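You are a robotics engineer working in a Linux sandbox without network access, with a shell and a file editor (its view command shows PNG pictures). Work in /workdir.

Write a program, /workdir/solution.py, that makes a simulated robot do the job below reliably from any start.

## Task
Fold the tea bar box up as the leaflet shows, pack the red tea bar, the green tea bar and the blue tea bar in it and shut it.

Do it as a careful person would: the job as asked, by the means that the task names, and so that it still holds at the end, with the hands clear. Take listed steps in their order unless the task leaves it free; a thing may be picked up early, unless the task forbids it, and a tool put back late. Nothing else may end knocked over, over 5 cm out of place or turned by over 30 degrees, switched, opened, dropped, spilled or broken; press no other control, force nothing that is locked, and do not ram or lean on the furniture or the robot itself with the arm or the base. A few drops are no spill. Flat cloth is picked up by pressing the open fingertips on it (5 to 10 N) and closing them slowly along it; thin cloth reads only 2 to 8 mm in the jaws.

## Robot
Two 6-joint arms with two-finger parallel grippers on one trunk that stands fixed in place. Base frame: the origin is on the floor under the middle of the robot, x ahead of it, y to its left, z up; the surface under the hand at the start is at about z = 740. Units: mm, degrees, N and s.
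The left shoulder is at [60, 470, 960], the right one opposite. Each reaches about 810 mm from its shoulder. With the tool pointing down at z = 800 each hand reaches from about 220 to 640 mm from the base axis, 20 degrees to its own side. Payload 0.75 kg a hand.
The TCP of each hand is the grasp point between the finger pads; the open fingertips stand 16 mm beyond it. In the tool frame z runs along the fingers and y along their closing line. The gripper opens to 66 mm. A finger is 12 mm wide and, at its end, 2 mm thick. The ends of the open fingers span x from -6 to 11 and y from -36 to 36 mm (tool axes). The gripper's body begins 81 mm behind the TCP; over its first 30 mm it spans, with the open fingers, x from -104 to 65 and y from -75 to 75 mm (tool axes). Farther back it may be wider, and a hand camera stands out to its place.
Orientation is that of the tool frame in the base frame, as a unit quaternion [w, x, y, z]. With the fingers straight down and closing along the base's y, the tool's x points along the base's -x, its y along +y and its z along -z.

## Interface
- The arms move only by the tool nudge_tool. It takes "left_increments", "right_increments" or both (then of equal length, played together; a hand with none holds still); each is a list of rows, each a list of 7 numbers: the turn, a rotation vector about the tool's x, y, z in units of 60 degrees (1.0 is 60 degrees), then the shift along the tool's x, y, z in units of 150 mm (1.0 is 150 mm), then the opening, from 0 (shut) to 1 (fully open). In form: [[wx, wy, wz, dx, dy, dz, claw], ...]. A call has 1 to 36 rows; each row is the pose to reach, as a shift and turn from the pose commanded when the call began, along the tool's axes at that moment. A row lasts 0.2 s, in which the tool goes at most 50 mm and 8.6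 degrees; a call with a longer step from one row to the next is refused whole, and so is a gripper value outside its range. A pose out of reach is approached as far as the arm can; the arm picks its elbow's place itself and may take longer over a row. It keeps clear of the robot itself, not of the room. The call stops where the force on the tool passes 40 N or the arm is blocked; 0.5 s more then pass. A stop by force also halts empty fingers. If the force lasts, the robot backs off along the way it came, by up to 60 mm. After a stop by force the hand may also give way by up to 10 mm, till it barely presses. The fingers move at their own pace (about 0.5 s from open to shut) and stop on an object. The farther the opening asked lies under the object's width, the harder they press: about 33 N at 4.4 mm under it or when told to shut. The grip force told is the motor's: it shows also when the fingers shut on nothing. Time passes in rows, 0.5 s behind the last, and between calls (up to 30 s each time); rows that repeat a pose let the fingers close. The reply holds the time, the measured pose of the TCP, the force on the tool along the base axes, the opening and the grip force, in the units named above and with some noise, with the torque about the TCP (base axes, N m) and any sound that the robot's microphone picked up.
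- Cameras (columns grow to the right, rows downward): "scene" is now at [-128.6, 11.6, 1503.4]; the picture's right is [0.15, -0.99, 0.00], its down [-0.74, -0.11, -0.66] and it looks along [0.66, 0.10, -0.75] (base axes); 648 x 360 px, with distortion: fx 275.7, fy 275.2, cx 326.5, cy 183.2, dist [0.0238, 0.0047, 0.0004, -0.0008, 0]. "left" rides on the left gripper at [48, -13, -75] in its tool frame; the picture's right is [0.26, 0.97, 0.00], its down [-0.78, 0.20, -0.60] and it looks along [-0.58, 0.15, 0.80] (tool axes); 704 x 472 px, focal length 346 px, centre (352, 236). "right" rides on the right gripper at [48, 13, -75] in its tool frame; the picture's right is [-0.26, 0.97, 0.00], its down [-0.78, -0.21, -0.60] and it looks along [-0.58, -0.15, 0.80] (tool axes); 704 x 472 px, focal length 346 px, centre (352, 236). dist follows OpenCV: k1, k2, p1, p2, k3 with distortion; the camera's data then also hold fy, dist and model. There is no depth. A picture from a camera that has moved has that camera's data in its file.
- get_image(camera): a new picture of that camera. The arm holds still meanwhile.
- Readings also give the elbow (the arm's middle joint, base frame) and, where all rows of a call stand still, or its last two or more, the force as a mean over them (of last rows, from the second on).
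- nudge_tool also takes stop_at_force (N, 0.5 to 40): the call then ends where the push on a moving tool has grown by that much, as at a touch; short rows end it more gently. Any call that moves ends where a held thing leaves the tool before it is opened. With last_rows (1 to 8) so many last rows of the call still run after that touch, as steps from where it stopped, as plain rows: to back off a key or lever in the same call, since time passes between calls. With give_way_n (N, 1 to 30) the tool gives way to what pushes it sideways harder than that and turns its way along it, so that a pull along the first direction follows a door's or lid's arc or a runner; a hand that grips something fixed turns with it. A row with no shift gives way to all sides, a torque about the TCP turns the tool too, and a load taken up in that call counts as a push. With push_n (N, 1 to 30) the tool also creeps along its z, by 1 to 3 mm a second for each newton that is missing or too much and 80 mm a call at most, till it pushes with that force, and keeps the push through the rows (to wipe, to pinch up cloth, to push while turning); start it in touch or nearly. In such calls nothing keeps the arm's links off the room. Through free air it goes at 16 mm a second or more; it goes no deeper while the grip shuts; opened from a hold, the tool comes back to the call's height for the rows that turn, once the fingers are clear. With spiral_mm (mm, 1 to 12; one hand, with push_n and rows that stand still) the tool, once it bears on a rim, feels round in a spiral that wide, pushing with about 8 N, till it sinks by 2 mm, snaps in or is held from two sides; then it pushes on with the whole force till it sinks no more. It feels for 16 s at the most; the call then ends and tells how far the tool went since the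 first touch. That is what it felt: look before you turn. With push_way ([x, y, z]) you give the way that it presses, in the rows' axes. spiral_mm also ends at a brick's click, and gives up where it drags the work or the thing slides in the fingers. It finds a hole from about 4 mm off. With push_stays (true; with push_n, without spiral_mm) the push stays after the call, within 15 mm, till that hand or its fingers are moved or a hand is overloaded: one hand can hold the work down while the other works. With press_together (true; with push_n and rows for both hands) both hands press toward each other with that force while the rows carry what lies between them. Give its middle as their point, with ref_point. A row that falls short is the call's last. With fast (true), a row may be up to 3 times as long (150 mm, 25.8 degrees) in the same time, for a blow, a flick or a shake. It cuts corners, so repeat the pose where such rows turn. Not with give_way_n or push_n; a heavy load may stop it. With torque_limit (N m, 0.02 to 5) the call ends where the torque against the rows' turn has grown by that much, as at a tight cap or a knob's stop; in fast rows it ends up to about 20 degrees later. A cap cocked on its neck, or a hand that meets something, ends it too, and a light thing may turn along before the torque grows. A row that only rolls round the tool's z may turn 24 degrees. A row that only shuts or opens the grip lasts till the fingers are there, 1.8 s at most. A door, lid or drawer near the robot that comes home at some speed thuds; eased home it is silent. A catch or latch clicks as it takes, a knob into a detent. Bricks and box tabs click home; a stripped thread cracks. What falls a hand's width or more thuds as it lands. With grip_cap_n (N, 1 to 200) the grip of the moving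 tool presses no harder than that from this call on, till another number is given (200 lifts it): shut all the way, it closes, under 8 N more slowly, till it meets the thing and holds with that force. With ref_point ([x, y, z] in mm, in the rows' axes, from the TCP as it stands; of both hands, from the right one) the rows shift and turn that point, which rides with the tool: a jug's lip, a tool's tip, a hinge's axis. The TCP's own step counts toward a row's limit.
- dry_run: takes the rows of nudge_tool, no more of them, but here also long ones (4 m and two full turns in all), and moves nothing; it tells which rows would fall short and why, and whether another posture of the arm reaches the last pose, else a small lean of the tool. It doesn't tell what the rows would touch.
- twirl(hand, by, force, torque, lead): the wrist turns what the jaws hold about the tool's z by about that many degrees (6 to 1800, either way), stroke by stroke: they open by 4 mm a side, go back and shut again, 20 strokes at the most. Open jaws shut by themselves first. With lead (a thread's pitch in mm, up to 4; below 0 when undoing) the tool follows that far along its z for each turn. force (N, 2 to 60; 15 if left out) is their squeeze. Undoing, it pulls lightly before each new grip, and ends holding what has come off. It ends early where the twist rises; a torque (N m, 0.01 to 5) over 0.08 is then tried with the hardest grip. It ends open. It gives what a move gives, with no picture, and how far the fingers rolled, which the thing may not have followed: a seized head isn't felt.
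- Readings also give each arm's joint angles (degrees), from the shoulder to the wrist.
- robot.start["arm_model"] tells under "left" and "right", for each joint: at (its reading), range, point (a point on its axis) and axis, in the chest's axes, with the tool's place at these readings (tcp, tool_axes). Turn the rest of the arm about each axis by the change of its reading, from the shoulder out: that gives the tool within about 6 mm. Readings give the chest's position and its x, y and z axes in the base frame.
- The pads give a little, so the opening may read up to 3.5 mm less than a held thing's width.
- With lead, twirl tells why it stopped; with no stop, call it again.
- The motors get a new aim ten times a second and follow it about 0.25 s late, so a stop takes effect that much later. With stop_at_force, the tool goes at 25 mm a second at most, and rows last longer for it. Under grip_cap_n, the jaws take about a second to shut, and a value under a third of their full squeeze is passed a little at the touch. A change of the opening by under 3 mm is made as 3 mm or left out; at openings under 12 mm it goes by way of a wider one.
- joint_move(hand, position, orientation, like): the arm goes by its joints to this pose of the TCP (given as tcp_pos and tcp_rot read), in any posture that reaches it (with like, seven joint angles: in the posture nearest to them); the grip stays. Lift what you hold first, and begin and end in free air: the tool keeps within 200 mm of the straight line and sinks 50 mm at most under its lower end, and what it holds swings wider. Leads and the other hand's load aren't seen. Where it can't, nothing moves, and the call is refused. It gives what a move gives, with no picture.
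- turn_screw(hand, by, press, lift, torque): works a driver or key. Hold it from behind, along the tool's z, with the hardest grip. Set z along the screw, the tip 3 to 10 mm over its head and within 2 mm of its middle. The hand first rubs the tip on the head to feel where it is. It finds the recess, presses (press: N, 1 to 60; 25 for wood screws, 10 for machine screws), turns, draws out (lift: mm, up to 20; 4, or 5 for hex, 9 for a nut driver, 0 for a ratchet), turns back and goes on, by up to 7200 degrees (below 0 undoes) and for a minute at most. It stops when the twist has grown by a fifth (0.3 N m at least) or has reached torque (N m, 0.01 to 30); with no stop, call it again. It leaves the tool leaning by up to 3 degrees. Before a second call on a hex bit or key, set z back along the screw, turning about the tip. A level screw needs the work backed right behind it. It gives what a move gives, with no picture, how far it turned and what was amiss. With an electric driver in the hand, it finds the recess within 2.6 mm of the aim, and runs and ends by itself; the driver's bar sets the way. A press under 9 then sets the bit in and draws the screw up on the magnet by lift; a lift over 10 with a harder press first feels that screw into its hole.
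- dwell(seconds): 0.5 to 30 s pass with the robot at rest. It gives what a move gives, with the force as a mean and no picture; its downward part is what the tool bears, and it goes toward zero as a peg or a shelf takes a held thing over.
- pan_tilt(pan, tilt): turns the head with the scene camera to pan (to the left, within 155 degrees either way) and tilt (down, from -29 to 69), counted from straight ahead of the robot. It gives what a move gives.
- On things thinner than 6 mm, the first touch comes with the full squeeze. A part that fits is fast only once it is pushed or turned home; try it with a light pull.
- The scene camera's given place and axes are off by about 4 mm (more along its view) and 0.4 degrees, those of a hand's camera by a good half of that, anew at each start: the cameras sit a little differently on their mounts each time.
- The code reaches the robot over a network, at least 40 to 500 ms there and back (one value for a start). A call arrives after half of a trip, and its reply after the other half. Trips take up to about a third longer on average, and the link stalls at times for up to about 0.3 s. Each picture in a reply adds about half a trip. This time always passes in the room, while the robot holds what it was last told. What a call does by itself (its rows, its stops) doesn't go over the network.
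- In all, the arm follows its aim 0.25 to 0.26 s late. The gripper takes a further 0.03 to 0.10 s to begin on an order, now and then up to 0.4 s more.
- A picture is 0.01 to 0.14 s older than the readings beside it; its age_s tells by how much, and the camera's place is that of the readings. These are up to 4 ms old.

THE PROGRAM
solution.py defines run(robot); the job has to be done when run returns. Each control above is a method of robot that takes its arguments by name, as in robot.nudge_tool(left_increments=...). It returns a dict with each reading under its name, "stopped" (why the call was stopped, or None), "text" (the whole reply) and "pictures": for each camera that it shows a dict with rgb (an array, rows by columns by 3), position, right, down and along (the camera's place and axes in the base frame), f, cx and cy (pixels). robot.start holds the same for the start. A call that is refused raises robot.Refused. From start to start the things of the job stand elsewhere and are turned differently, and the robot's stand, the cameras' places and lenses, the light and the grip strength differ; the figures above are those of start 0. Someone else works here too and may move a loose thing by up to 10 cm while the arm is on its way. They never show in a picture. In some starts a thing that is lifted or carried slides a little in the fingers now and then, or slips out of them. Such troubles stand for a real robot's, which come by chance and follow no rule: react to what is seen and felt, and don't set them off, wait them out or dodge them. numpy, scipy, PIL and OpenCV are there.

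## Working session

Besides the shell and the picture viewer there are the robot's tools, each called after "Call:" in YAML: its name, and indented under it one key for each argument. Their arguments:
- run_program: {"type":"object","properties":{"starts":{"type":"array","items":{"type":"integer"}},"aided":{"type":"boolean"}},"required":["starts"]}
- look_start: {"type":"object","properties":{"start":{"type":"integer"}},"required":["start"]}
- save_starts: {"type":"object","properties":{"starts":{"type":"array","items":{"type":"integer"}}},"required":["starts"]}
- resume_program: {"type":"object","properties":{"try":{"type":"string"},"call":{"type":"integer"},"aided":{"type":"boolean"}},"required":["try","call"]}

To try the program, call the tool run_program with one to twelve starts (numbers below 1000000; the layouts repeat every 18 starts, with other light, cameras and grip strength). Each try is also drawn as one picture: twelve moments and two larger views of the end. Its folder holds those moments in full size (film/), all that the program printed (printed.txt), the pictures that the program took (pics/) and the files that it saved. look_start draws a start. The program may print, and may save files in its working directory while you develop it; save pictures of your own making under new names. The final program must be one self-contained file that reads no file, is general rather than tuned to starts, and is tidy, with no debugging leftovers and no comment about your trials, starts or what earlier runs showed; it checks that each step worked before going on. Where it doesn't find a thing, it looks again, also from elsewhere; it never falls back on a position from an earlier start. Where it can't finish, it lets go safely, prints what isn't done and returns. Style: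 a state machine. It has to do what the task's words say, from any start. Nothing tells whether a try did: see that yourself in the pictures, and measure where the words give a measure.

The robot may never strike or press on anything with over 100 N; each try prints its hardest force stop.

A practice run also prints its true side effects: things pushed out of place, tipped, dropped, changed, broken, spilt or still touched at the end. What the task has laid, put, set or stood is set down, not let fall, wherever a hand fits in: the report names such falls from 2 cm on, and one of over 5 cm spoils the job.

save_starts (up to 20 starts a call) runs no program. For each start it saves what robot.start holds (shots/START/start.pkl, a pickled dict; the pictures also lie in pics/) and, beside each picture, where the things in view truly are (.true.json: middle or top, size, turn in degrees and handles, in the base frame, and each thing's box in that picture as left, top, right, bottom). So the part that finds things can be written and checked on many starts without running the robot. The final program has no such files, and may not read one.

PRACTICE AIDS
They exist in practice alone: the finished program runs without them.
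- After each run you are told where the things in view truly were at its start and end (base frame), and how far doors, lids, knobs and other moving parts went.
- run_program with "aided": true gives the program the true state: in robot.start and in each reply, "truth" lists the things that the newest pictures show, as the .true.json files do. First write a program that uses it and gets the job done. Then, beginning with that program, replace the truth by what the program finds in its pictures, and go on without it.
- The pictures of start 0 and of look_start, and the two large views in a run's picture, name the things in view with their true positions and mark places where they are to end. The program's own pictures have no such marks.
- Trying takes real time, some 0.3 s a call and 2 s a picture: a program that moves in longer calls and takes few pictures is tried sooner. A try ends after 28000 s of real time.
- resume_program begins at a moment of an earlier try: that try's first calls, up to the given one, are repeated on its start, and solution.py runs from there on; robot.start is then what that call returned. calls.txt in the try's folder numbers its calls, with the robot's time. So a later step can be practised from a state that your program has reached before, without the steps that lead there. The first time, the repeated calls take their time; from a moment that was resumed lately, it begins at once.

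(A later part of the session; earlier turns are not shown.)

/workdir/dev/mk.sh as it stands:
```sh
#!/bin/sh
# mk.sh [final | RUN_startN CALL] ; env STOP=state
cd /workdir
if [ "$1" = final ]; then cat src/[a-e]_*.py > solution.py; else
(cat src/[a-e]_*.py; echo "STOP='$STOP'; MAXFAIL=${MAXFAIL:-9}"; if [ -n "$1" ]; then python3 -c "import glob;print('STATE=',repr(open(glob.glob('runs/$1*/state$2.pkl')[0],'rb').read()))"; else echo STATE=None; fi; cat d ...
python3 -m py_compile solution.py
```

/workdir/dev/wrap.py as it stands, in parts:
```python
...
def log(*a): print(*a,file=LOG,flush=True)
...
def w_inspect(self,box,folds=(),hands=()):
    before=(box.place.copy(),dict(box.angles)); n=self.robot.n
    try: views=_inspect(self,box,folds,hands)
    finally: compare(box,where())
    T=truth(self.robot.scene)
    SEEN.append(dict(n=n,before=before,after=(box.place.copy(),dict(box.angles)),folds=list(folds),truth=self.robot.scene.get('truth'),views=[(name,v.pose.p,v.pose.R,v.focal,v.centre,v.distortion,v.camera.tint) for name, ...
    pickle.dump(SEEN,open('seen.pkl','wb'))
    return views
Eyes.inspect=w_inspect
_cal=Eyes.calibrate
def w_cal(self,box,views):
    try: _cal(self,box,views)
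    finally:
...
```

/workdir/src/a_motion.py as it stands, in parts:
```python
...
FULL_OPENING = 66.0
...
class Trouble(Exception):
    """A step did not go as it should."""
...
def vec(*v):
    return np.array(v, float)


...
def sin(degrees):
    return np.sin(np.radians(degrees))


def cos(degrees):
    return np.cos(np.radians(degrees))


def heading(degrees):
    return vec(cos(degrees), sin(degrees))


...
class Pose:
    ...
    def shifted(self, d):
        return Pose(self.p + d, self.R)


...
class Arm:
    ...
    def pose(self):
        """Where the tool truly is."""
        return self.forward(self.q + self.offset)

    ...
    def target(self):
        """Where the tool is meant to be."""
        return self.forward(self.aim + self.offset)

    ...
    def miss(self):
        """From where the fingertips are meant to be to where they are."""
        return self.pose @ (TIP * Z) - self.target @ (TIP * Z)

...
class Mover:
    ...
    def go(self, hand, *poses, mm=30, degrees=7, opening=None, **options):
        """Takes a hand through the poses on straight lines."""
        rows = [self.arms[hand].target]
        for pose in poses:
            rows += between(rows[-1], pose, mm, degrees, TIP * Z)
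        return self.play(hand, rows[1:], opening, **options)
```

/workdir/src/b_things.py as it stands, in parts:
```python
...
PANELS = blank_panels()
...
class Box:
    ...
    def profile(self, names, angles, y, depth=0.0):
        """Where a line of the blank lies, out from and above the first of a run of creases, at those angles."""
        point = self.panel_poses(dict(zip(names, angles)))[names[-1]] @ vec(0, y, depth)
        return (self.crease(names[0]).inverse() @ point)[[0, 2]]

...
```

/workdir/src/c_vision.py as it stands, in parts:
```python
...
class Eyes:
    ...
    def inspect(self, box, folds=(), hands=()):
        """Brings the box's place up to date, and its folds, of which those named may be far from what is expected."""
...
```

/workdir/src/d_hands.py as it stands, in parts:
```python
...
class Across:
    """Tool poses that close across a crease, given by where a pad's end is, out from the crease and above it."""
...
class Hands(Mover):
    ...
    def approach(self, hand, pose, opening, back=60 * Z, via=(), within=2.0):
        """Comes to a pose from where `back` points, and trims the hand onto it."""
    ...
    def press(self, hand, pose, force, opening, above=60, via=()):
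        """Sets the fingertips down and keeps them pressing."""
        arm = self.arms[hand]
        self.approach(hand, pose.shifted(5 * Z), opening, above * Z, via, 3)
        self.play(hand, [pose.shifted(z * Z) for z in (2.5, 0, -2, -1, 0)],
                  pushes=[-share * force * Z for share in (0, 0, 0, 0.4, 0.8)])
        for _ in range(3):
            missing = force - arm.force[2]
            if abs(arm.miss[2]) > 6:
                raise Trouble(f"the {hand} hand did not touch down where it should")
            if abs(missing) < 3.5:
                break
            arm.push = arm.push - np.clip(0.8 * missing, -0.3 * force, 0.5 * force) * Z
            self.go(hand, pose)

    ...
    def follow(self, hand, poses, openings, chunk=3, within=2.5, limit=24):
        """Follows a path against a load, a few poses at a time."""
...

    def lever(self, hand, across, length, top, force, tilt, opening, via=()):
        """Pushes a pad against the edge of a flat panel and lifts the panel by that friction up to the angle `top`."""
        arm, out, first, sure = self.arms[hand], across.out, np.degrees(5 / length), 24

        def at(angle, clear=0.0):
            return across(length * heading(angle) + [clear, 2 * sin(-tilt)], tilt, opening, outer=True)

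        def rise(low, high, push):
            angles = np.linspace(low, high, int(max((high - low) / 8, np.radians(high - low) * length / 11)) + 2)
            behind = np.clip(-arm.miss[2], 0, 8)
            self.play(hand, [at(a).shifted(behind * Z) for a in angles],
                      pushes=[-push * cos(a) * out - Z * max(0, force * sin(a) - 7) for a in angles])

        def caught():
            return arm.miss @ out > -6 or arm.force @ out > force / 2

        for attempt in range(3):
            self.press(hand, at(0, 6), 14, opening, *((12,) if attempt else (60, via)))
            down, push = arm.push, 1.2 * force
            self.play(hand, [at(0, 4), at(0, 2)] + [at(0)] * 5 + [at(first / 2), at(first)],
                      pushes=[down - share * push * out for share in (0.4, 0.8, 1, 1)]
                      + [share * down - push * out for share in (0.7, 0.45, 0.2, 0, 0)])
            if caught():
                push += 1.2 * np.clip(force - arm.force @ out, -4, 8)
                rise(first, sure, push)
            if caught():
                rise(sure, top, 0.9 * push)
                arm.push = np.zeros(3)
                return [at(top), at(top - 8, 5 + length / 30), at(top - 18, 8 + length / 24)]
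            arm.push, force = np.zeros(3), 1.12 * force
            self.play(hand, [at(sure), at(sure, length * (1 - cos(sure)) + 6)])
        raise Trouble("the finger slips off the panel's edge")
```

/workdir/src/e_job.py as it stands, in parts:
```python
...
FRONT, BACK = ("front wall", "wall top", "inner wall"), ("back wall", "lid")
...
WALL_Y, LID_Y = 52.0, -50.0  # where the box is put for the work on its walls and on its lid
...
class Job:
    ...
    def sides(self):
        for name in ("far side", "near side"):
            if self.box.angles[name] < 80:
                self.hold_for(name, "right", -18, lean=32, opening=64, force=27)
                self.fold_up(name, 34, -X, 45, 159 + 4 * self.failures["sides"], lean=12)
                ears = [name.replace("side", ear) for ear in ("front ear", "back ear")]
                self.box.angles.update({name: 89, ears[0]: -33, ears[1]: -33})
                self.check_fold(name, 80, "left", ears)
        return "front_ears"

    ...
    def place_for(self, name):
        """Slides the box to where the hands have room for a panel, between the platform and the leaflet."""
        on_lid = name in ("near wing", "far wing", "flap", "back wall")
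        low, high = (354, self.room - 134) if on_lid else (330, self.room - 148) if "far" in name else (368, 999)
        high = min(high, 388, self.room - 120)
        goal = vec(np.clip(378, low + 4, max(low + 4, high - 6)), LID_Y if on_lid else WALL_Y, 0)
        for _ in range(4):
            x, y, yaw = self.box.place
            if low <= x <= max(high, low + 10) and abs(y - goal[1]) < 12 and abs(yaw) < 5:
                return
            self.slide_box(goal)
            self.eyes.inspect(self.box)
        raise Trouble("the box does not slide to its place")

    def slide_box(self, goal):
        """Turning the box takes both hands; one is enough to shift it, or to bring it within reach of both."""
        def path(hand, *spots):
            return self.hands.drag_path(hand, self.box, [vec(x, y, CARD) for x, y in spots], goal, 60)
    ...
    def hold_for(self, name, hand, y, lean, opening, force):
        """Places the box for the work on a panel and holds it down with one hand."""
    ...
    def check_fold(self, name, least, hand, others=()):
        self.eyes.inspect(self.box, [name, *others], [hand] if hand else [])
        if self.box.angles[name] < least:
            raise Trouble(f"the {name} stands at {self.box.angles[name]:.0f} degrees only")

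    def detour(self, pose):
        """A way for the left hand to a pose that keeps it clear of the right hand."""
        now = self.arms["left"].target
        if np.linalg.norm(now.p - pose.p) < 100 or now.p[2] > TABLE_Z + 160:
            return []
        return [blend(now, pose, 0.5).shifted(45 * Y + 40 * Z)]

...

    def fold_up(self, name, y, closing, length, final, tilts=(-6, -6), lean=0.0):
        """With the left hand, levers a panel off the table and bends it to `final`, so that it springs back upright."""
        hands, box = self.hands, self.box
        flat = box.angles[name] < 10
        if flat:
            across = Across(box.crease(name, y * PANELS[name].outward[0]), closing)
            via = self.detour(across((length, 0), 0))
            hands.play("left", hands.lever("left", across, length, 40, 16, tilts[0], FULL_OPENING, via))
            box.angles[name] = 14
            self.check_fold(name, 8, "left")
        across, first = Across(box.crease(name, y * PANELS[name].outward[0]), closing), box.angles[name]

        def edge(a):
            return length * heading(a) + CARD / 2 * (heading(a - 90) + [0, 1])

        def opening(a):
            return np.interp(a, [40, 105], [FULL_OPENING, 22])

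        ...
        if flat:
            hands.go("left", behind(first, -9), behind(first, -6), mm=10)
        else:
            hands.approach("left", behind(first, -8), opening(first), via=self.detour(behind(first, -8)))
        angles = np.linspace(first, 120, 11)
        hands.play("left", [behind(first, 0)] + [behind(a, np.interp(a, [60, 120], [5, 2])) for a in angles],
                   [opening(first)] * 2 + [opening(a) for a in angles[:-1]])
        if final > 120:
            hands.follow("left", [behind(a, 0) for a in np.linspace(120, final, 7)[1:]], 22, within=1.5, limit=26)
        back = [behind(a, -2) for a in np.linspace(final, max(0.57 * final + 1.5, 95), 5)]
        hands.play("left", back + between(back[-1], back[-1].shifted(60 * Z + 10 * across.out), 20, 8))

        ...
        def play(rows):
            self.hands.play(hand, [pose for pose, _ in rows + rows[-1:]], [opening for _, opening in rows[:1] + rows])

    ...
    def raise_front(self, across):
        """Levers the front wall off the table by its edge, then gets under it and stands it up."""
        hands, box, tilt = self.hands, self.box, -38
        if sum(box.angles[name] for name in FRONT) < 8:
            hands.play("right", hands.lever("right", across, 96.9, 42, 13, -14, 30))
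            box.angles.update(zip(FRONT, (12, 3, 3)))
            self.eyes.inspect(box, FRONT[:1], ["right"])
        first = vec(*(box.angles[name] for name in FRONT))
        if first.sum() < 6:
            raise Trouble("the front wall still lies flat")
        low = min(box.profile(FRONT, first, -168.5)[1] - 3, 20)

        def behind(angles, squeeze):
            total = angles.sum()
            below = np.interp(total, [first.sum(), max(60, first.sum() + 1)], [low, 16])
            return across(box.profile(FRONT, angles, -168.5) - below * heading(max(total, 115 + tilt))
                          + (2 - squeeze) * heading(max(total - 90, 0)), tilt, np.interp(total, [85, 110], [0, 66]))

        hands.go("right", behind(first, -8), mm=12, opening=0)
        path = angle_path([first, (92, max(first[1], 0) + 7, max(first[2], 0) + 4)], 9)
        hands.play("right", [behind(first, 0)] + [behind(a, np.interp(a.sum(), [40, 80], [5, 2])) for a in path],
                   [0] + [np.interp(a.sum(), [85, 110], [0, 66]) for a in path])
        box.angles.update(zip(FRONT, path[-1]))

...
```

```bash
cd /workdir; cp -r src /tmp/src_060; python3 - <<'EOF'
import re
p='src/d_hands.py'; s=open(p).read()
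i=s.index('    def lever(')
s=s[:i]+'''    def lever(self, hand, across, length, top, force, tilt, opening, via=()):
        """Pushes a pad against the edge of a low panel, lifts the panel by that friction up to the angle `top` and
        lets it down again. Returns whether the pad has stayed on the edge."""
        arm, out, first, sure = self.arms[hand], across.out, np.degrees(5 / length), 24

        def at(angle, clear=0.0):
            return across(length * heading(angle) + [clear, 2 * sin(-tilt)], tilt, opening, outer=True)

        def rise(low, high, push):
            angles = np.linspace(low, high, int(max((high - low) / 8, np.radians(high - low) * length / 11)) + 2)
            behind = np.clip(-arm.miss[2], 0, 8)
            self.play(hand, [at(a).shifted(behind * Z) for a in angles],
                      pushes=[-push * cos(a) * out - Z * max(0, force * sin(a) - 7) for a in angles])

        def caught():
            return arm.miss @ out > -6 or arm.force @ out > force / 2

        self.press(hand, at(0, 6), 14, opening, 15 if np.linalg.norm(arm.target.p - at(0).p) < 70 else 60, via)
        down, push = arm.push, 1.2 * force
        self.play(hand, [at(0, 4), at(0, 2)] + [at(0)] * 5 + [at(first / 2), at(first)],
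                  pushes=[down - share * push * out for share in (0.4, 0.8, 1, 1)]
                  + [share * down - push * out for share in (0.7, 0.45, 0.2, 0, 0)])
        if caught():
            push += 1.2 * np.clip(force - arm.force @ out, -4, 8)
            rise(first, sure, push)
        if caught():
            rise(sure, top, 0.9 * push)
        arm.push = np.zeros(3)
        if caught():
            self.play(hand, [at(top), at(top - 8, 7), at(top - 18, 10), at(18, 10)])
            return True
        over = at(90, (arm.pose.p - at(90).p) @ out).shifted(10 * Z)
        self.play(hand, [over, over, at(90, length + 6).shifted(10 * Z)])
        return False
'''
s=s.replace('''        for _ in range(3):
            if np.linalg.norm(arm.miss) < within or np.linalg.norm(arm.force) > limit:''','''        for _ in range(4):
            if np.linalg.norm(arm.miss) < within or np.linalg.norm(arm.force) > limit:''')
open(p,'w').write(s)

p='src/e_job.py'; s=open(p).read()
s=s.replace('''            if self.box.angles[name] < 80:
                self.hold_for(name, "right", -18, lean=32, opening=64, force=27)
                self.fold_up(name, 34, -X, 45, 159 + 4 * self.failures["sides"], lean=12)
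                ears = [name.replace("side", ear) for ear in ("front ear", "back ear")]
                self.box.angles.update({name: 89, ears[0]: -33, ears[1]: -33})
                self.check_fold(name, 80, "left", ears)
''','''            if self.box.angles[name] < 66:
                self.hold_for(name, "right", -18, lean=32, opening=64, force=27)
                self.fold_up(name, 34, -X, 45, 141, lean=12, limit=12)
                self.box.angles[name] = 76
                self.check_fold(name, 66, "left")
''')
s=s.replace('''    def fold_up(self, name, y, closing, length, final, tilts=(-6, -6), lean=0.0):''','''    def fold_up(self, name, y, closing, length, final, tilts=(-6, -6), lean=0.0, limit=26):''')
a=s.index('        flat = box.angles[name] < 10\n'); b=s.index('        def edge(a):')
s=s[:a]+'''
        def crease():
            return Across(box.crease(name, y * PANELS[name].outward[0]), closing)

        for _ in range(4):
            via = self.detour(crease()((length, 0), 0))
            if box.angles[name] > 20:
                break
            if hands.lever("left", crease(), length, 44, 16, tilts[0], FULL_OPENING, via):
                box.angles[name] = 13
                break
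            self.eyes.inspect(box, [name], ["left"])
        else:
            raise Trouble(f"the finger slips off the {name}'s edge")
        across, first = crease(), box.angles[name]

'''+s[b:]
s=s.replace('''        if flat:
            hands.go("left", behind(first, -9), behind(first, -6), mm=10)
        else:
            hands.approach("left", behind(first, -8), opening(first), via=self.detour(behind(first, -8)))
''','''        if first > 20:
            hands.approach("left", behind(first, -10), opening(first), via=via)
        else:
            hands.go("left", behind(first, -9), behind(first, -6), mm=10)
''')
s=s.replace('''            hands.follow("left", [behind(a, 0) for a in np.linspace(120, final, 7)[1:]], 22, within=1.5, limit=26)''','''            angles = np.linspace(120, final, 3 * int((final - 100) / 30) + 1)[1:]
            hands.follow("left", [behind(a, 0) for a in angles], 22, within=1.5, limit=limit)''')
a=s.index('        if sum(box.angles[name] for name in FRONT) < 8:'); b=s.index('        low = min(box.profile(FRONT')
s=s[:a]+'''        for _ in range(4):
            if sum(box.angles[name] for name in FRONT) > 24:
                break
            if hands.lever("right", Across(box.crease("wall top", -47), Y), 51.9, 60, 13, -14, 30):
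                box.angles.update(zip(FRONT, (0, 12, 7)))
                break
            self.eyes.inspect(box, FRONT[1:2], ["right"])
        else:
            raise Trouble("the finger slips off the front wall's edge")
        first = vec(*(box.angles[name] for name in FRONT))
'''+s[b:]
s=s.replace('''        hands.go("right", behind(first, -8), mm=12, opening=0)
''','''        hands.go("right", behind(first, -14).shifted(15 * Z), behind(first, -8), mm=12, opening=0)
''')
s=s.replace('''        high = min(high, 388, self.room - 120)
        goal = vec(np.clip(378, low + 4, max(low + 4, high - 6)), LID_Y if on_lid else WALL_Y, 0)''','''        high = min(high, 382, self.room - 120)
        goal = vec(np.clip(375, low + 4, max(low + 4, high - 6)), LID_Y if on_lid else WALL_Y, 0)''')
open(p,'w').write(s)

p='dev/wrap.py'; s=open(p).read()
s=s.replace('''    pickle.dump(SEEN,open('seen.pkl','wb'))
''','''    pickle.dump(SEEN,open('seen.pkl','wb'))
    if HELP:
        for k in box.angles:
            t=T[k]['now'] if k in T else LAST.get(k,0)
            if abs(box.angles[k]-t)>6: log('  OVERRIDE',k,round(box.angles[k]),round(t)); box.angles[k]=t
''')
open(p,'w').write(s)
p='dev/mk.sh'; s=open(p).read()
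s=s.replace('''MAXFAIL=${MAXFAIL:-9}"''','''MAXFAIL=${MAXFAIL:-9}; HELP=${HELP:-0}"''')
open(p,'w').write(s)
EOF
python3 dev/fake2.py all 3 13; HELP=1 MAXFAIL=2 STOP=wings dev/mk.sh 060_start5 186; head -c 600 runs/060_start5/calls.txt; sed -n 184,188p runs/060_start5/calls.txt | cut -c1-100
```

```text
== 3 The box is folded, packed and shut.
 room 584.0 [229, 1745] green1[ 571.  -37. -122.]>[ 556. -252. -122.] blue1[ 445. -132.  116.]>[ 444. -252.  116.] red1[ 296. -107.  -26.]>[ 300. -236.  -26.] card2[415.  97. -14.]>[375.  52.   0.] card1[375.  52.   0.]>[375. -50.   0.]
     sides/fold_up/lever {'hands': 19}
     sides/fold_up/lever/rise {'hands': 19}
     sides/fold_up {'hands': 18}
     front_wall/roll_front/follow {'hands': 14, 'box': 3}
     front_wall/roll_front {'hands': 17, 'box': 2}
     flap/fold_up {'hands': 17}
     back_wall/raise_back/follow {'box': 8}
     back_wall/raise_back {'box': 2}
     shut/tuck_lid/approach {'tips': 2}
     shut/tuck_lid {'box': 1}
== 13 The box is folded, packed and shut.
 room 504.0 [262, 1973] blue1[ 488. -203.  143.]>[ 492. -244.  143.] green1[ 337. -198. -144.]>[ 292. -244. -144.] (gap 2) card1[267.  55.  34.]>[350.  52.  34.] card2[350.  52.  34.]>[350.  52.   0.] card1[350.  52.   0.]>[375.  52.   0.] card1[375.  52.   0.]>[350.  52.   0.] card1[350.  52.   0.]>[375.  52.   0.] card1[375.  52.   0.]>[364. -50.   0.]
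     sides/fold_up/lever {'hands': 19}
     sides/fold_up/lever/rise {'hands': 19}
     sides/fold_up {'hands': 18}
     front_wall/roll_front/follow {'hands': 14, 'box': 3}
     front_wall/roll_front {'hands': 17, 'box': 2}
     flap/fold_up {'hands': 17}
     back_wall/raise_back/follow {'box': 8}
     back_wall/raise_back {'box': 2}
     shut/tuck_lid/approach {'tips': 2}
     shut/tuck_lid {'box': 1}
1 2.2 s joint_move
2 4.2 s joint_move
3 5.5 s pan_tilt
4 5.8 s get_image
5 10.0 s nudge_tool
6 10.2 s get_image
7 13.0 s nudge_tool
8 13.2 s get_image
9 15.8 s nudge_tool
10 16.0 s get_image
11 18.5 s nudge_tool
12 21.8 s nudge_tool
13 22.0 s get_image
14 24.8 s nudge_tool
15 24.9 s get_image
16 27.4 s nudge_tool
17 27.6 s get_image
18 30.4 s nudge_tool
19 31.8 s get_image
20 32.8 s get_image
21 34.9 s nudge_tool
22 37.3 s nudge_tool
23 40.7 s nudge_tool
24 42.6 s nudge_tool
25 45.7 s nudge_tool
26 46.6 s nudge_tool
27 47.5 s nudge_tool
28 49.4 s nudge_tool
29 52.5 s nudge_tool
30 53.6 s nudge184 316.5 s nudge_tool
185 316.7 s get_image
186 317.1 s get_image
187 319.5 s nudge_tool
188 321.2 s nudge_tool
```

```bash
cd /workdir; HELP=1 MAXFAIL=2 dev/mk.sh
```

```text
(no output)
```

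Call:
run_program:
  starts: [1,3,5,8,12,13]
  aided: true

```text
start 1: the program ran to its end; ended at 339 s after 206 calls; force stops 2, the hardest at 41 N; side effects: none; picture: runs/061_start1/film.png
truly, at the start (base frame, mm): tea bar box middle [388.0, 113.0, 741.0], turned 14.0 degrees; tea bar middle [267.0, -215.0, 749.0], turned -123.0 degrees; tea bar box inside top [388.0, 114.0, 743.0], turned 14.0 degrees; tea bar middle [510.0, -282.0, 749.0], turned 6.0 degrees; tea bar middle [485.0, -170.0, 749.0], turned 144.0 degrees; tea bar box left side middle [282.0, 86.0, 741.0], turned to 0.0 degrees (shut 90.0, open 0.0); tea bar box back wall middle [366.0, 204.0, 741.0], turned to -0.0 degrees (shut 90.0, open 0.0); tea bar box left back ear middle [260.0, 177.0, 741.0], turned to 0.0 degrees (shut 90.0, open 0.0); tea bar box front wall middle [411.0, 21.0, 741.0], turned to -0.0 degrees (shut 90.0, open 0.0); tea bar box left front ear middle [306.0, -7.0, 741.0], turned to -0.0 degrees (shut 90.0, open 0.0); tea bar box wall top middle [418.0, -4.0, 741.0], turned to -0.0 degrees (shut 90.0, open 0.0); tea bar box right side middle [494.0, 139.0, 741.0], turned to 0.0 degrees (shut 90.0, open 0.0); tea bar box inner wall middle [424.0, -28.0, 741.0], turned to 0.0 degrees (shut 90.0, open 0.0); tea bar box right back ear middle [471.0, 230.0, 741.0], turned to 0.0 degrees (shut 90.0, open 0.0); tea bar box lid middle [344.0, 291.0, 741.0], turned to -0.0 degrees (shut 90.0, open 0.0); tea bar box left lid wing middle [247.0, 269.0, 741.0], turned to 0.0 degrees (shut 90.0, open 0.0)
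truly, at the end (base frame, mm): tea bar box middle [377.0, 112.0, 742.0], turned -4.0 degrees; tea bar middle [356.0, -356.0, 749.0], turned -124.0 degrees; tea bar box inside top [377.0, 114.0, 743.0], turned -4.0 degrees; tea bar middle [510.0, -282.0, 749.0], turned 6.0 degrees; tea bar middle [388.0, -244.0, 749.0], turned 143.0 degrees; tea bar box left lid wing middle [291.0, 304.0, 742.0], turned to 0.1 degrees (shut 90.0, open 0.0); tea bar box lid flap middle [395.0, 379.0, 742.0], turned to 0.1 degrees (shut 90.0, open 0.0); tea bar box lid middle [389.0, 295.0, 741.0], turned to -0.0 degrees (shut 90.0, open 0.0); tea bar box left back ear middle [312.0, 184.0, 771.0], turned to 90.9 degrees (shut 90.0, open 0.0); tea bar box back wall middle [383.0, 206.0, 742.0], turned to 0.0 degrees (shut 90.0, open 0.0); tea bar box right lid wing middle [488.0, 291.0, 742.0], turned to 0.0 degrees (shut 90.0, open 0.0); tea bar box right back ear middle [449.0, 175.0, 770.0], turned to 91.6 degrees (shut 90.0, open 0.0); tea bar box left side middle [283.0, 118.0, 763.0], turned to 71.9 degrees (shut 90.0, open 0.0); tea bar box right side middle [469.0, 106.0, 763.0], turned to 73.9 degrees (shut 90.0, open 0.0); tea bar box left front ear middle [306.0, 46.0, 772.0], turned to 84.6 degrees (shut 90.0, open 0.0); tea bar box inner wall middle [371.0, 19.0, 809.0], turned to 5.2 degrees (shut 90.0, open 0.0)
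truly, parts that move: tea bar box left side turns from 90 (shut) to 0 (open) degrees: 0 at the start, 0 to 128.7 on the way, 71.9 at the end; tea bar box back wall turns from 90 (shut) to 0 (open) degrees: -0 at the start, -0.1 to 0.1 on the way, 0 at the end; tea bar box left back ear turns from 90 (shut) to 0 (open) degrees: 0 at the start, 0 to 172 on the way, 90.9 at the end; tea bar box front wall turns from 90 (shut) to 0 (open) degrees: -0 at the start, -0.1 to 103.7 on the way, 59 at the end; tea bar box left front ear turns from 90 (shut) to 0 (open) degrees: -0 at the start, -0 to 155.7 on the way, 84.6 at the end; tea bar box wall top turns from 90 (shut) to 0 (open) degrees: -0 at the start, -0.1 to 54.6 on the way, 29.4 at the end; tea bar box right side turns from 90 (shut) to 0 (open) degrees: 0 at the start, 0 to 134.5 on the way, 73.9 at the end; tea bar box inner wall turns from 90 (shut) to 0 (open) degrees: 0 at the start, 0 to 17.5 on the way, 5.2 at the end
front_wall: stopped in row 3 (right hand): the force on the tool passed its limit at 40 N (the readings are from after the stop); the commanded pose is now the measured one
front_wall: stopped in row 3 (right hand): the force on the tool passed its limit at 41 N (the readings are from after the stop); the commanded pose is now the measured one

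start 3: the program ran to its end; ended at 438 s after 264 calls; force stops 1, the hardest at 40 N; side effects: none; picture: runs/061_start3/film.png
truly, at the start (base frame, mm): tea bar box middle [415.0, 97.0, 741.0], turned -14.0 degrees; tea bar middle [296.0, -107.0, 749.0], turned -26.0 degrees; tea bar box inside top [415.0, 99.0, 743.0], turned -14.0 degrees; tea bar middle [571.0, -37.0, 749.0], turned -122.0 degrees; tea bar middle [445.0, -132.0, 749.0], turned 116.0 degrees; tea bar box left side middle [309.0, 123.0, 741.0], turned to 0.0 degrees (shut 90.0, open 0.0); tea bar box left front ear middle [286.0, 29.0, 741.0], turned to -0.0 degrees (shut 90.0, open 0.0); tea bar box left back ear middle [331.0, 214.0, 741.0], turned to 0.0 degrees (shut 90.0, open 0.0); tea bar box front wall middle [392.0, 5.0, 741.0], turned to -0.0 degrees (shut 90.0, open 0.0); tea bar box back wall middle [437.0, 189.0, 741.0], turned to -0.0 degrees (shut 90.0, open 0.0); tea bar box wall top middle [386.0, -20.0, 741.0], turned to -0.0 degrees (shut 90.0, open 0.0); tea bar box inner wall middle [380.0, -45.0, 741.0], turned to 0.0 degrees (shut 90.0, open 0.0); tea bar box left lid wing middle [363.0, 301.0, 741.0], turned to 0.0 degrees (shut 90.0, open 0.0); tea bar box right side middle [521.0, 71.0, 741.0], turned to 0.0 degrees (shut 90.0, open 0.0); tea bar box lid middle [458.0, 275.0, 741.0], turned to -0.0 degrees (shut 90.0, open 0.0); tea bar box right front ear middle [498.0, -23.0, 741.0], turned to -0.0 degrees (shut 90.0, open 0.0)
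truly, at the end (base frame, mm): tea bar box middle [371.0, 60.0, 742.0], turned 0.0 degrees; tea bar middle [301.0, -235.0, 749.0], turned -26.0 degrees; tea bar box inside top [371.0, 62.0, 743.0], turned 0.0 degrees; tea bar middle [557.0, -255.0, 749.0], turned -123.0 degrees; tea bar middle [447.0, -249.0, 749.0], turned 116.0 degrees; tea bar box lid flap middle [372.0, 328.0, 742.0], turned to 0.0 degrees (shut 90.0, open 0.0); tea bar box left lid wing middle [273.0, 246.0, 742.0], turned to 0.0 degrees (shut 90.0, open 0.0); tea bar box lid middle [372.0, 243.0, 742.0], turned to -0.0 degrees (shut 90.0, open 0.0); tea bar box left back ear middle [300.0, 125.0, 772.0], turned to 96.8 degrees (shut 90.0, open 0.0); tea bar box right lid wing middle [471.0, 245.0, 742.0], turned to 0.1 degrees (shut 90.0, open 0.0); tea bar box back wall middle [371.0, 154.0, 742.0], turned to 0.0 degrees (shut 90.0, open 0.0); tea bar box wall top middle [370.0, -31.0, 783.0], turned to 85.0 degrees (shut 90.0, open 0.0); tea bar box right back ear middle [443.0, 126.0, 772.0], turned to 92.7 degrees (shut 90.0, open 0.0); tea bar box inner wall middle [370.0, -10.0, 797.0], turned to -0.4 degrees (shut 90.0, open 0.0); tea bar box front wall middle [370.0, -23.0, 761.0], turned to 60.3 degrees (shut 90.0, open 0.0); tea bar box left side middle [276.0, 60.0, 763.0], turned to 67.9 degrees (shut 90.0, open 0.0)
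truly, parts that move: tea bar box left side turns from 90 (shut) to 0 (open) degrees: 0 at the start, 0 to 137.5 on the way, 67.9 at the end; tea bar box left front ear turns from 90 (shut) to 0 (open) degrees: -0 at the start, -6 to 171.4 on the way, 100.9 at the end; tea bar box left back ear turns from 90 (shut) to 0 (open) degrees: 0 at the start, -6 to 172 on the way, 96.8 at the end; tea bar box front wall turns from 90 (shut) to 0 (open) degrees: -0 at the start, -0.1 to 107.3 on the way, 60.3 at the end; tea bar box back wall turns from 90 (shut) to 0 (open) degrees: -0 at the start, -0 to 0.1 on the way, 0 at the end; tea bar box wall top turns from 90 (shut) to 0 (open) degrees: -0 at the start, -0.4 to 142.5 on the way, 85 at the end; tea bar box inner wall turns from 90 (shut) to 0 (open) degrees: 0 at the start, -7.4 to 12.5 on the way, -0.4 at the end; tea bar box left lid wing turns from 90 (shut) to 0 (open) degrees: 0 at the start, 0 to 0.1 on the way, 0 at the end
front_wall: the tabs have not clicked home
front_wall: stopped in row 8 (left hand): the force on the tool passed its limit at 40 N (the readings are from after the stop); the commanded pose is now the measured one

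start 5: the program ran to its end; ended at 269 s after 160 calls; force stops 0; side effects: none; picture: runs/061_start5/film.png
truly, at the start (base frame, mm): tea bar box middle [411.0, 59.0, 741.0], turned 30.0 degrees; tea bar middle [351.0, -287.0, 749.0], turned 29.0 degrees; tea bar box inside top [410.0, 61.0, 743.0], turned 30.0 degrees; tea bar middle [475.0, -225.0, 749.0], turned -150.0 degrees; tea bar middle [623.0, -276.0, 749.0], turned -62.0 degrees; tea bar box left side middle [316.0, 5.0, 741.0], turned to 0.0 degrees (shut 90.0, open 0.0); tea bar box back wall middle [364.0, 141.0, 741.0], turned to -0.0 degrees (shut 90.0, open 0.0); tea bar box left back ear middle [269.0, 86.0, 741.0], turned to 0.0 degrees (shut 90.0, open 0.0); tea bar box front wall middle [457.0, -23.0, 741.0], turned to -0.0 degrees (shut 90.0, open 0.0); tea bar box left front ear middle [364.0, -79.0, 741.0], turned to -0.0 degrees (shut 90.0, open 0.0); tea bar box lid middle [319.0, 218.0, 741.0], turned to -0.0 degrees (shut 90.0, open 0.0); tea bar box wall top middle [470.0, -45.0, 741.0], turned to -0.0 degrees (shut 90.0, open 0.0); tea bar box left lid wing middle [232.0, 171.0, 741.0], turned to 0.0 degrees (shut 90.0, open 0.0); tea bar box right side middle [505.0, 113.0, 741.0], turned to 0.0 degrees (shut 90.0, open 0.0); tea bar box right back ear middle [458.0, 195.0, 741.0], turned to 0.0 degrees (shut 90.0, open 0.0); tea bar box inner wall middle [483.0, -67.0, 741.0], turned to 0.0 degrees (shut 90.0, open 0.0)
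truly, at the end (base frame, mm): tea bar box middle [373.0, 46.0, 741.0], turned 2.0 degrees; tea bar middle [351.0, -287.0, 749.0], turned 29.0 degrees; tea bar box inside top [373.0, 48.0, 743.0], turned 2.0 degrees; tea bar middle [475.0, -225.0, 749.0], turned -150.0 degrees; tea bar middle [623.0, -276.0, 749.0], turned -62.0 degrees; tea bar box lid flap middle [364.0, 314.0, 742.0], turned to 0.0 degrees (shut 90.0, open 0.0); tea bar box left lid wing middle [268.0, 229.0, 742.0], turned to 0.1 degrees (shut 90.0, open 0.0); tea bar box lid middle [367.0, 230.0, 742.0], turned to 0.0 degrees (shut 90.0, open 0.0); tea bar box right lid wing middle [466.0, 235.0, 742.0], turned to 0.1 degrees (shut 90.0, open 0.0); tea bar box inner wall middle [377.0, -99.0, 742.0], turned to 0.2 degrees (shut 90.0, open 0.0); tea bar box left back ear middle [261.0, 137.0, 742.0], turned to 0.1 degrees (shut 90.0, open 0.0); tea bar box back wall middle [370.0, 141.0, 741.0], turned to 0.0 degrees (shut 90.0, open 0.0); tea bar box wall top middle [376.0, -74.0, 742.0], turned to -0.2 degrees (shut 90.0, open 0.0); tea bar box left front ear middle [267.0, -54.0, 742.0], turned to 0.0 degrees (shut 90.0, open 0.0); tea bar box right back ear middle [462.0, 143.0, 763.0], turned to -0.8 degrees (shut 90.0, open 0.0); tea bar box front wall middle [376.0, -48.0, 742.0], turned to 0.0 degrees (shut 90.0, open 0.0)
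truly, parts that move: tea bar box left side turns from 90 (shut) to 0 (open) degrees: 0 at the start, 0 to 0 on the way, 0 at the end; tea bar box back wall turns from 90 (shut) to 0 (open) degrees: -0 at the start, -0 to -0 on the way, 0 at the end; tea bar box left back ear turns from 90 (shut) to 0 (open) degrees: 0 at the start, 0 to 0.1 on the way, 0.1 at the end; tea bar box front wall turns from 90 (shut) to 0 (open) degrees: -0 at the start, -0 to 0.2 on the way, 0 at the end; tea bar box left front ear turns from 90 (shut) to 0 (open) degrees: -0 at the start, -0 to -0 on the way, 0 at the end; tea bar box lid turns from 90 (shut) to 0 (open) degrees: -0 at the start, -0 to -0 on the way, 0 at the end; tea bar box wall top turns from 90 (shut) to 0 (open) degrees: -0 at the start, -0.2 to -0 on the way, -0.2 at the end; tea bar box left lid wing turns from 90 (shut) to 0 (open) degrees: 0 at the start, 0 to 0.1 on the way, 0.1 at the end
sides: the far side stands at 12 degrees only
sides: out of reach

start 8: the program ran to its end; ended at 377 s after 232 calls; force stops 2, the hardest at 46 N; side effects: none; picture: runs/061_start8/film.png
truly, at the start (base frame, mm): tea bar box middle [472.0, 231.0, 741.0], turned 12.0 degrees; tea bar middle [298.0, -79.0, 749.0], turned 153.0 degrees; tea bar box inside top [472.0, 233.0, 743.0], turned 12.0 degrees; tea bar middle [396.0, -75.0, 749.0], turned 69.0 degrees; tea bar middle [509.0, -235.0, 749.0], turned -148.0 degrees; tea bar box left front ear middle [385.0, 114.0, 741.0], turned to -0.0 degrees (shut 90.0, open 0.0); tea bar box left side middle [365.0, 209.0, 741.0], turned to 0.0 degrees (shut 90.0, open 0.0); tea bar box inner wall middle [502.0, 89.0, 741.0], turned to 0.0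 degrees (shut 90.0, open 0.0); tea bar box wall top middle [497.0, 114.0, 741.0], turned to -0.0 degrees (shut 90.0, open 0.0); tea bar box left back ear middle [346.0, 301.0, 741.0], turned to 0.0 degrees (shut 90.0, open 0.0); tea bar box front wall middle [491.0, 139.0, 741.0], turned to -0.0 degrees (shut 90.0, open 0.0); tea bar box back wall middle [453.0, 324.0, 741.0], turned to -0.0 degrees (shut 90.0, open 0.0); tea bar box left lid wing middle [337.0, 393.0, 741.0], turned to 0.0 degrees (shut 90.0, open 0.0); tea bar box right side middle [579.0, 254.0, 741.0], turned to 0.0 degrees (shut 90.0, open 0.0); tea bar box right front ear middle [598.0, 159.0, 741.0], turned to -0.0 degrees (shut 90.0, open 0.0); tea bar box lid middle [434.0, 411.0, 741.0], turned to 0.0 degrees (shut 90.0, open 0.0)
truly, at the end (base frame, mm): tea bar box middle [374.0, 58.0, 742.0], turned 1.0 degrees; tea bar middle [296.0, -239.0, 749.0], turned 153.0 degrees; tea bar box inside top [374.0, 59.0, 743.0], turned 1.0 degrees; tea bar middle [409.0, -269.0, 749.0], turned 69.0 degrees; tea bar middle [509.0, -235.0, 749.0], turned -148.0 degrees; tea bar box lid flap middle [370.0, 325.0, 742.0], turned to 0.0 degrees (shut 90.0, open 0.0); tea bar box left lid wing middle [272.0, 242.0, 742.0], turned to 0.1 degrees (shut 90.0, open 0.0); tea bar box lid middle [371.0, 241.0, 742.0], turned to -0.0 degrees (shut 90.0, open 0.0); tea bar box right lid wing middle [470.0, 245.0, 742.0], turned to 0.1 degrees (shut 90.0, open 0.0); tea bar box left back ear middle [304.0, 124.0, 770.0], turned to 91.8 degrees (shut 90.0, open 0.0); tea bar box back wall middle [372.0, 152.0, 742.0], turned to 0.0 degrees (shut 90.0, open 0.0); tea bar box inner wall middle [375.0, -39.0, 807.0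], turned to 19.1 degrees (shut 90.0, open 0.0); tea bar box right back ear middle [441.0, 126.0, 770.0], turned to 92.3 degrees (shut 90.0, open 0.0); tea bar box left front ear middle [309.0, -15.0, 771.0], turned to 82.7 degrees (shut 90.0, open 0.0); tea bar box front wall middle [375.0, -27.0, 760.0], turned to 54.6 degrees (shut 90.0, open 0.0); tea bar box left side middle [281.0, 56.0, 763.0], turned to 74.0 degrees (shut 90.0, open 0.0)
truly, parts that move: tea bar box left front ear turns from 90 (shut) to 0 (open) degrees: -0 at the start, -0 to 155.4 on the way, 82.7 at the end; tea bar box left side turns from 90 (shut) to 0 (open) degrees: 0 at the start, 0 to 132.2 on the way, 74 at the end; tea bar box inner wall turns from 90 (shut) to 0 (open) degrees: 0 at the start, 0 to 40.5 on the way, 19.1 at the end; tea bar box wall top turns from 90 (shut) to 0 (open) degrees: -0 at the start, -0.1 to 47.9 on the way, 23.8 at the end; tea bar box left back ear turns from 90 (shut) to 0 (open) degrees: 0 at the start, 0 to 172 on the way, 91.8 at the end; tea bar box front wall turns from 90 (shut) to 0 (open) degrees: -0 at the start, -0 to 95.9 on the way, 54.6 at the end; tea bar box back wall turns from 90 (shut) to 0 (open) degrees: -0 at the start, -0.1 to 0.2 on the way, 0 at the end; tea bar box left lid wing turns from 90 (shut) to 0 (open) degrees: 0 at the start, 0 to 0.1 on the way, 0.1 at the end
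front_wall: stopped in row 5 (right hand): the force on the tool passed its limit at 41 N (the readings are from after the stop); the commanded pose is now the measured one
front_wall: stopped in row 3 (right hand): the force on the tool passed its limit at 46 N (the readings are from after the stop); the commanded pose is now the measured one

start 12: the program ran to its end; ended at 365 s after 199 calls; force stops 0; side effects: none; picture: runs/061_start12/film.png
truly, at the start (base frame, mm): tea bar box middle [347.0, 116.0, 741.0], turned -2.0 degrees; tea bar middle [232.0, -123.0, 749.0], turned 3.0 degrees; tea bar box inside top [347.0, 117.0, 743.0], turned -2.0 degrees; tea bar middle [384.0, -225.0, 749.0], turned 9.0 degrees; tea bar middle [487.0, -205.0, 749.0], turned -107.0 degrees; tea bar box left front ear middle [234.0, 24.0, 741.0], turned to -0.0 degrees (shut 90.0, open 0.0); tea bar box front wall middle [343.0, 21.0, 741.0], turned to -0.0 degrees (shut 90.0, open 0.0); tea bar box wall top middle [341.0, -4.0, 741.0], turned to -0.0 degrees (shut 90.0, open 0.0); tea bar box left side middle [237.0, 120.0, 741.0], turned to 0.0 degrees (shut 90.0, open 0.0); tea bar box inner wall middle [340.0, -30.0, 741.0], turned to 0.0 degrees (shut 90.0, open 0.0); tea bar box right front ear middle [451.0, 14.0, 741.0], turned to -0.0 degrees (shut 90.0, open 0.0); tea bar box left back ear middle [242.0, 214.0, 741.0], turned to 0.0 degrees (shut 90.0, open 0.0); tea bar box back wall middle [351.0, 210.0, 741.0], turned to -0.0 degrees (shut 90.0, open 0.0); tea bar box right side middle [456.0, 111.0, 741.0], turned to 0.0 degrees (shut 90.0, open 0.0); seconds bin middle [780.0, -310.0, 770.0], turned -93.0 degrees; tea bar box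 right back ear middle [459.0, 205.0, 741.0], turned to 0.0 degrees (shut 90.0, open 0.0)
truly, at the end (base frame, mm): tea bar box middle [374.0, 37.0, 742.0], turned 4.0 degrees; tea bar middle [369.0, -386.0, 749.0], turned 2.0 degrees; tea bar box inside top [373.0, 39.0, 743.0], turned 4.0 degrees; tea bar middle [393.0, -225.0, 749.0], turned 11.0 degrees; tea bar middle [497.0, -251.0, 749.0], turned -107.0 degrees; tea bar box lid flap middle [354.0, 304.0, 742.0], turned to 0.4 degrees (shut 90.0, open 0.0); tea bar box left lid wing middle [261.0, 216.0, 742.0], turned to 0.1 degrees (shut 90.0, open 0.0); tea bar box lid middle [360.0, 220.0, 742.0], turned to -0.0 degrees (shut 90.0, open 0.0); tea bar box right lid wing middle [458.0, 230.0, 742.0], turned to 0.1 degrees (shut 90.0, open 0.0); tea bar box inner wall middle [384.0, -108.0, 742.0], turned to -0.1 degrees (shut 90.0, open 0.0); tea bar box left back ear middle [287.0, 109.0, 774.0], turned to 68.7 degrees (shut 90.0, open 0.0); tea bar box wall top middle [382.0, -83.0, 742.0], turned to 0.5 degrees (shut 90.0, open 0.0); tea bar box left front ear middle [302.0, -40.0, 776.0], turned to 83.3 degrees (shut 90.0, open 0.0); tea bar box back wall middle [367.0, 131.0, 742.0], turned to -0.1 degrees (shut 90.0, open 0.0); tea bar box front wall middle [381.0, -57.0, 741.0], turned to 0.1 degrees (shut 90.0, open 0.0); tea bar box right back ear middle [437.0, 107.0, 770.0], turned to 97.7 degrees (shut 90.0, open 0.0)
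truly, parts that move: tea bar box left front ear turns from 90 (shut) to 0 (open) degrees: -0 at the start, -0 to 156.4 on the way, 83.3 at the end; tea bar box front wall turns from 90 (shut) to 0 (open) degrees: -0 at the start, -0.1 to 0.3 on the way, 0.1 at the end; tea bar box wall top turns from 90 (shut) to 0 (open) degrees: -0 at the start, -0 to 0.5 on the way, 0.5 at the end; tea bar box left side turns from 90 (shut) to 0 (open) degrees: 0 at the start, 0 to 126.5 on the way, 53.9 at the end; tea bar box inner wall turns from 90 (shut) to 0 (open) degrees: 0 at the start, -0.1 to 0 on the way, -0.1 at the end; tea bar box right front ear turns from 90 (shut) to 0 (open) degrees: -0 at the start, -0.8 to 154.7 on the way, 82.1 at the end; tea bar box left back ear turns from 90 (shut) to 0 (open) degrees: 0 at the start, 0 to 129.3 on the way, 68.7 at the end; tea bar box back wall turns from 90 (shut) to 0 (open) degrees: -0 at the start, -0.6 to -0 on the way, -0.1 at the end
back_ears: the near back ear stands at 0 degrees only
back_ears: the near back ear stands at 69 degrees only

start 13: the program ran to its end; ended at 471 s after 248 calls; force stops 0; side effects: none; picture: runs/061_start13/film.png
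truly, at the start (base frame, mm): tea bar box middle [267.0, 55.0, 741.0], turned 34.0 degrees; tea bar middle [339.0, -284.0, 749.0], turned 172.0 degrees; tea bar box inside top [266.0, 57.0, 743.0], turned 34.0 degrees; tea bar middle [337.0, -198.0, 749.0], turned -144.0 degrees; tea bar middle [488.0, -203.0, 749.0], turned 143.0 degrees; tea bar box right front ear middle [411.0, 35.0, 741.0], turned to -0.0 degrees (shut 90.0, open 0.0); tea bar box right side middle [358.0, 116.0, 741.0], turned to 0.0 degrees (shut 90.0, open 0.0); tea bar box front wall middle [319.0, -23.0, 741.0], turned to -0.0 degrees (shut 90.0, open 0.0); tea bar box wall top middle [334.0, -45.0, 741.0], turned to -0.0 degrees (shut 90.0, open 0.0); tea bar box inner wall middle [348.0, -66.0, 741.0], turned to 0.0 degrees (shut 90.0, open 0.0); tea bar box right back ear middle [306.0, 194.0, 741.0], turned to 0.0 degrees (shut 90.0, open 0.0); tea bar box back wall middle [215.0, 134.0, 741.0], turned to -0.0 degrees (shut 90.0, open 0.0); tea bar box left front ear middle [230.0, -86.0, 741.0], turned to -0.0 degrees (shut 90.0, open 0.0); leaflet middle [616.0, 200.0, 873.0], turned -97.0 degrees; tea bar box right lid wing middle [246.0, 265.0, 741.0], turned to 0.0 degrees (shut 90.0, open 0.0); tea bar box lid middle [165.0, 208.0, 741.0], turned to -0.0 degrees (shut 90.0, open 0.0)
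truly, at the end (base frame, mm): tea bar box middle [364.0, 54.0, 742.0], turned 0.0 degrees; tea bar middle [343.0, -289.0, 749.0], turned 175.0 degrees; tea bar box inside top [364.0, 56.0, 743.0], turned 0.0 degrees; tea bar middle [297.0, -247.0, 749.0], turned -145.0 degrees; tea bar middle [490.0, -246.0, 749.0], turned 143.0 degrees; tea bar box lid flap middle [364.0, 322.0, 742.0], turned to 0.0 degrees (shut 90.0, open 0.0); tea bar box left lid wing middle [265.0, 240.0, 742.0], turned to 0.1 degrees (shut 90.0, open 0.0); tea bar box lid middle [364.0, 238.0, 741.0], turned to 0.0 degrees (shut 90.0, open 0.0); tea bar box left back ear middle [272.0, 148.0, 763.0], turned to -0.3 degrees (shut 90.0, open 0.0); tea bar box right lid wing middle [463.0, 240.0, 742.0], turned to 0.1 degrees (shut 90.0, open 0.0); tea bar box inner wall middle [364.0, -91.0, 742.0], turned to 0.2 degrees (shut 90.0, open 0.0); tea bar box back wall middle [364.0, 149.0, 742.0], turned to -0.0 degrees (shut 90.0, open 0.0); tea bar box wall top middle [364.0, -66.0, 742.0], turned to 0.3 degrees (shut 90.0, open 0.0); tea bar box right back ear middle [465.0, 148.0, 759.0], turned to -1.3 degrees (shut 90.0, open 0.0); tea bar box front wall middle [364.0, -40.0, 742.0], turned to -0.0 degrees (shut 90.0, open 0.0); tea bar box right front ear middle [443.0, -23.0, 776.0], turned to 71.6 degrees (shut 90.0, open 0.0)
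truly, parts that move: tea bar box right front ear turns from 90 (shut) to 0 (open) degrees: -0 at the start, -0 to 137.4 on the way, 71.6 at the end; tea bar box right side turns from 90 (shut) to 0 (open) degrees: 0 at the start, 0 to 128 on the way, 51.7 at the end; tea bar box front wall turns from 90 (shut) to 0 (open) degrees: -0 at the start, -0.1 to 1.1 on the way, -0 at the end; tea bar box wall top turns from 90 (shut) to 0 (open) degrees: -0 at the start, -0.1 to 0.3 on the way, 0.3 at the end; tea bar box inner wall turns from 90 (shut) to 0 (open) degrees: 0 at the start, 0 to 0.2 on the way, 0.2 at the end; tea bar box right back ear turns from 90 (shut) to 0 (open) degrees: 0 at the start, -10.6 to 0 on the way, -1.3 at the end; tea bar box back wall turns from 90 (shut) to 0 (open) degrees: -0 at the start, -1 to -0 on the way, -0 at the end; tea bar box left front ear turns from 90 (shut) to 0 (open) degrees: -0 at the start, -0.3 to 154 on the way, 82.6 at the end
sliding the green bar: the right hand did not touch down where it should
back_ears: the left hand met something on its way
back_ears: the far back ear stands at -5 degrees only
```

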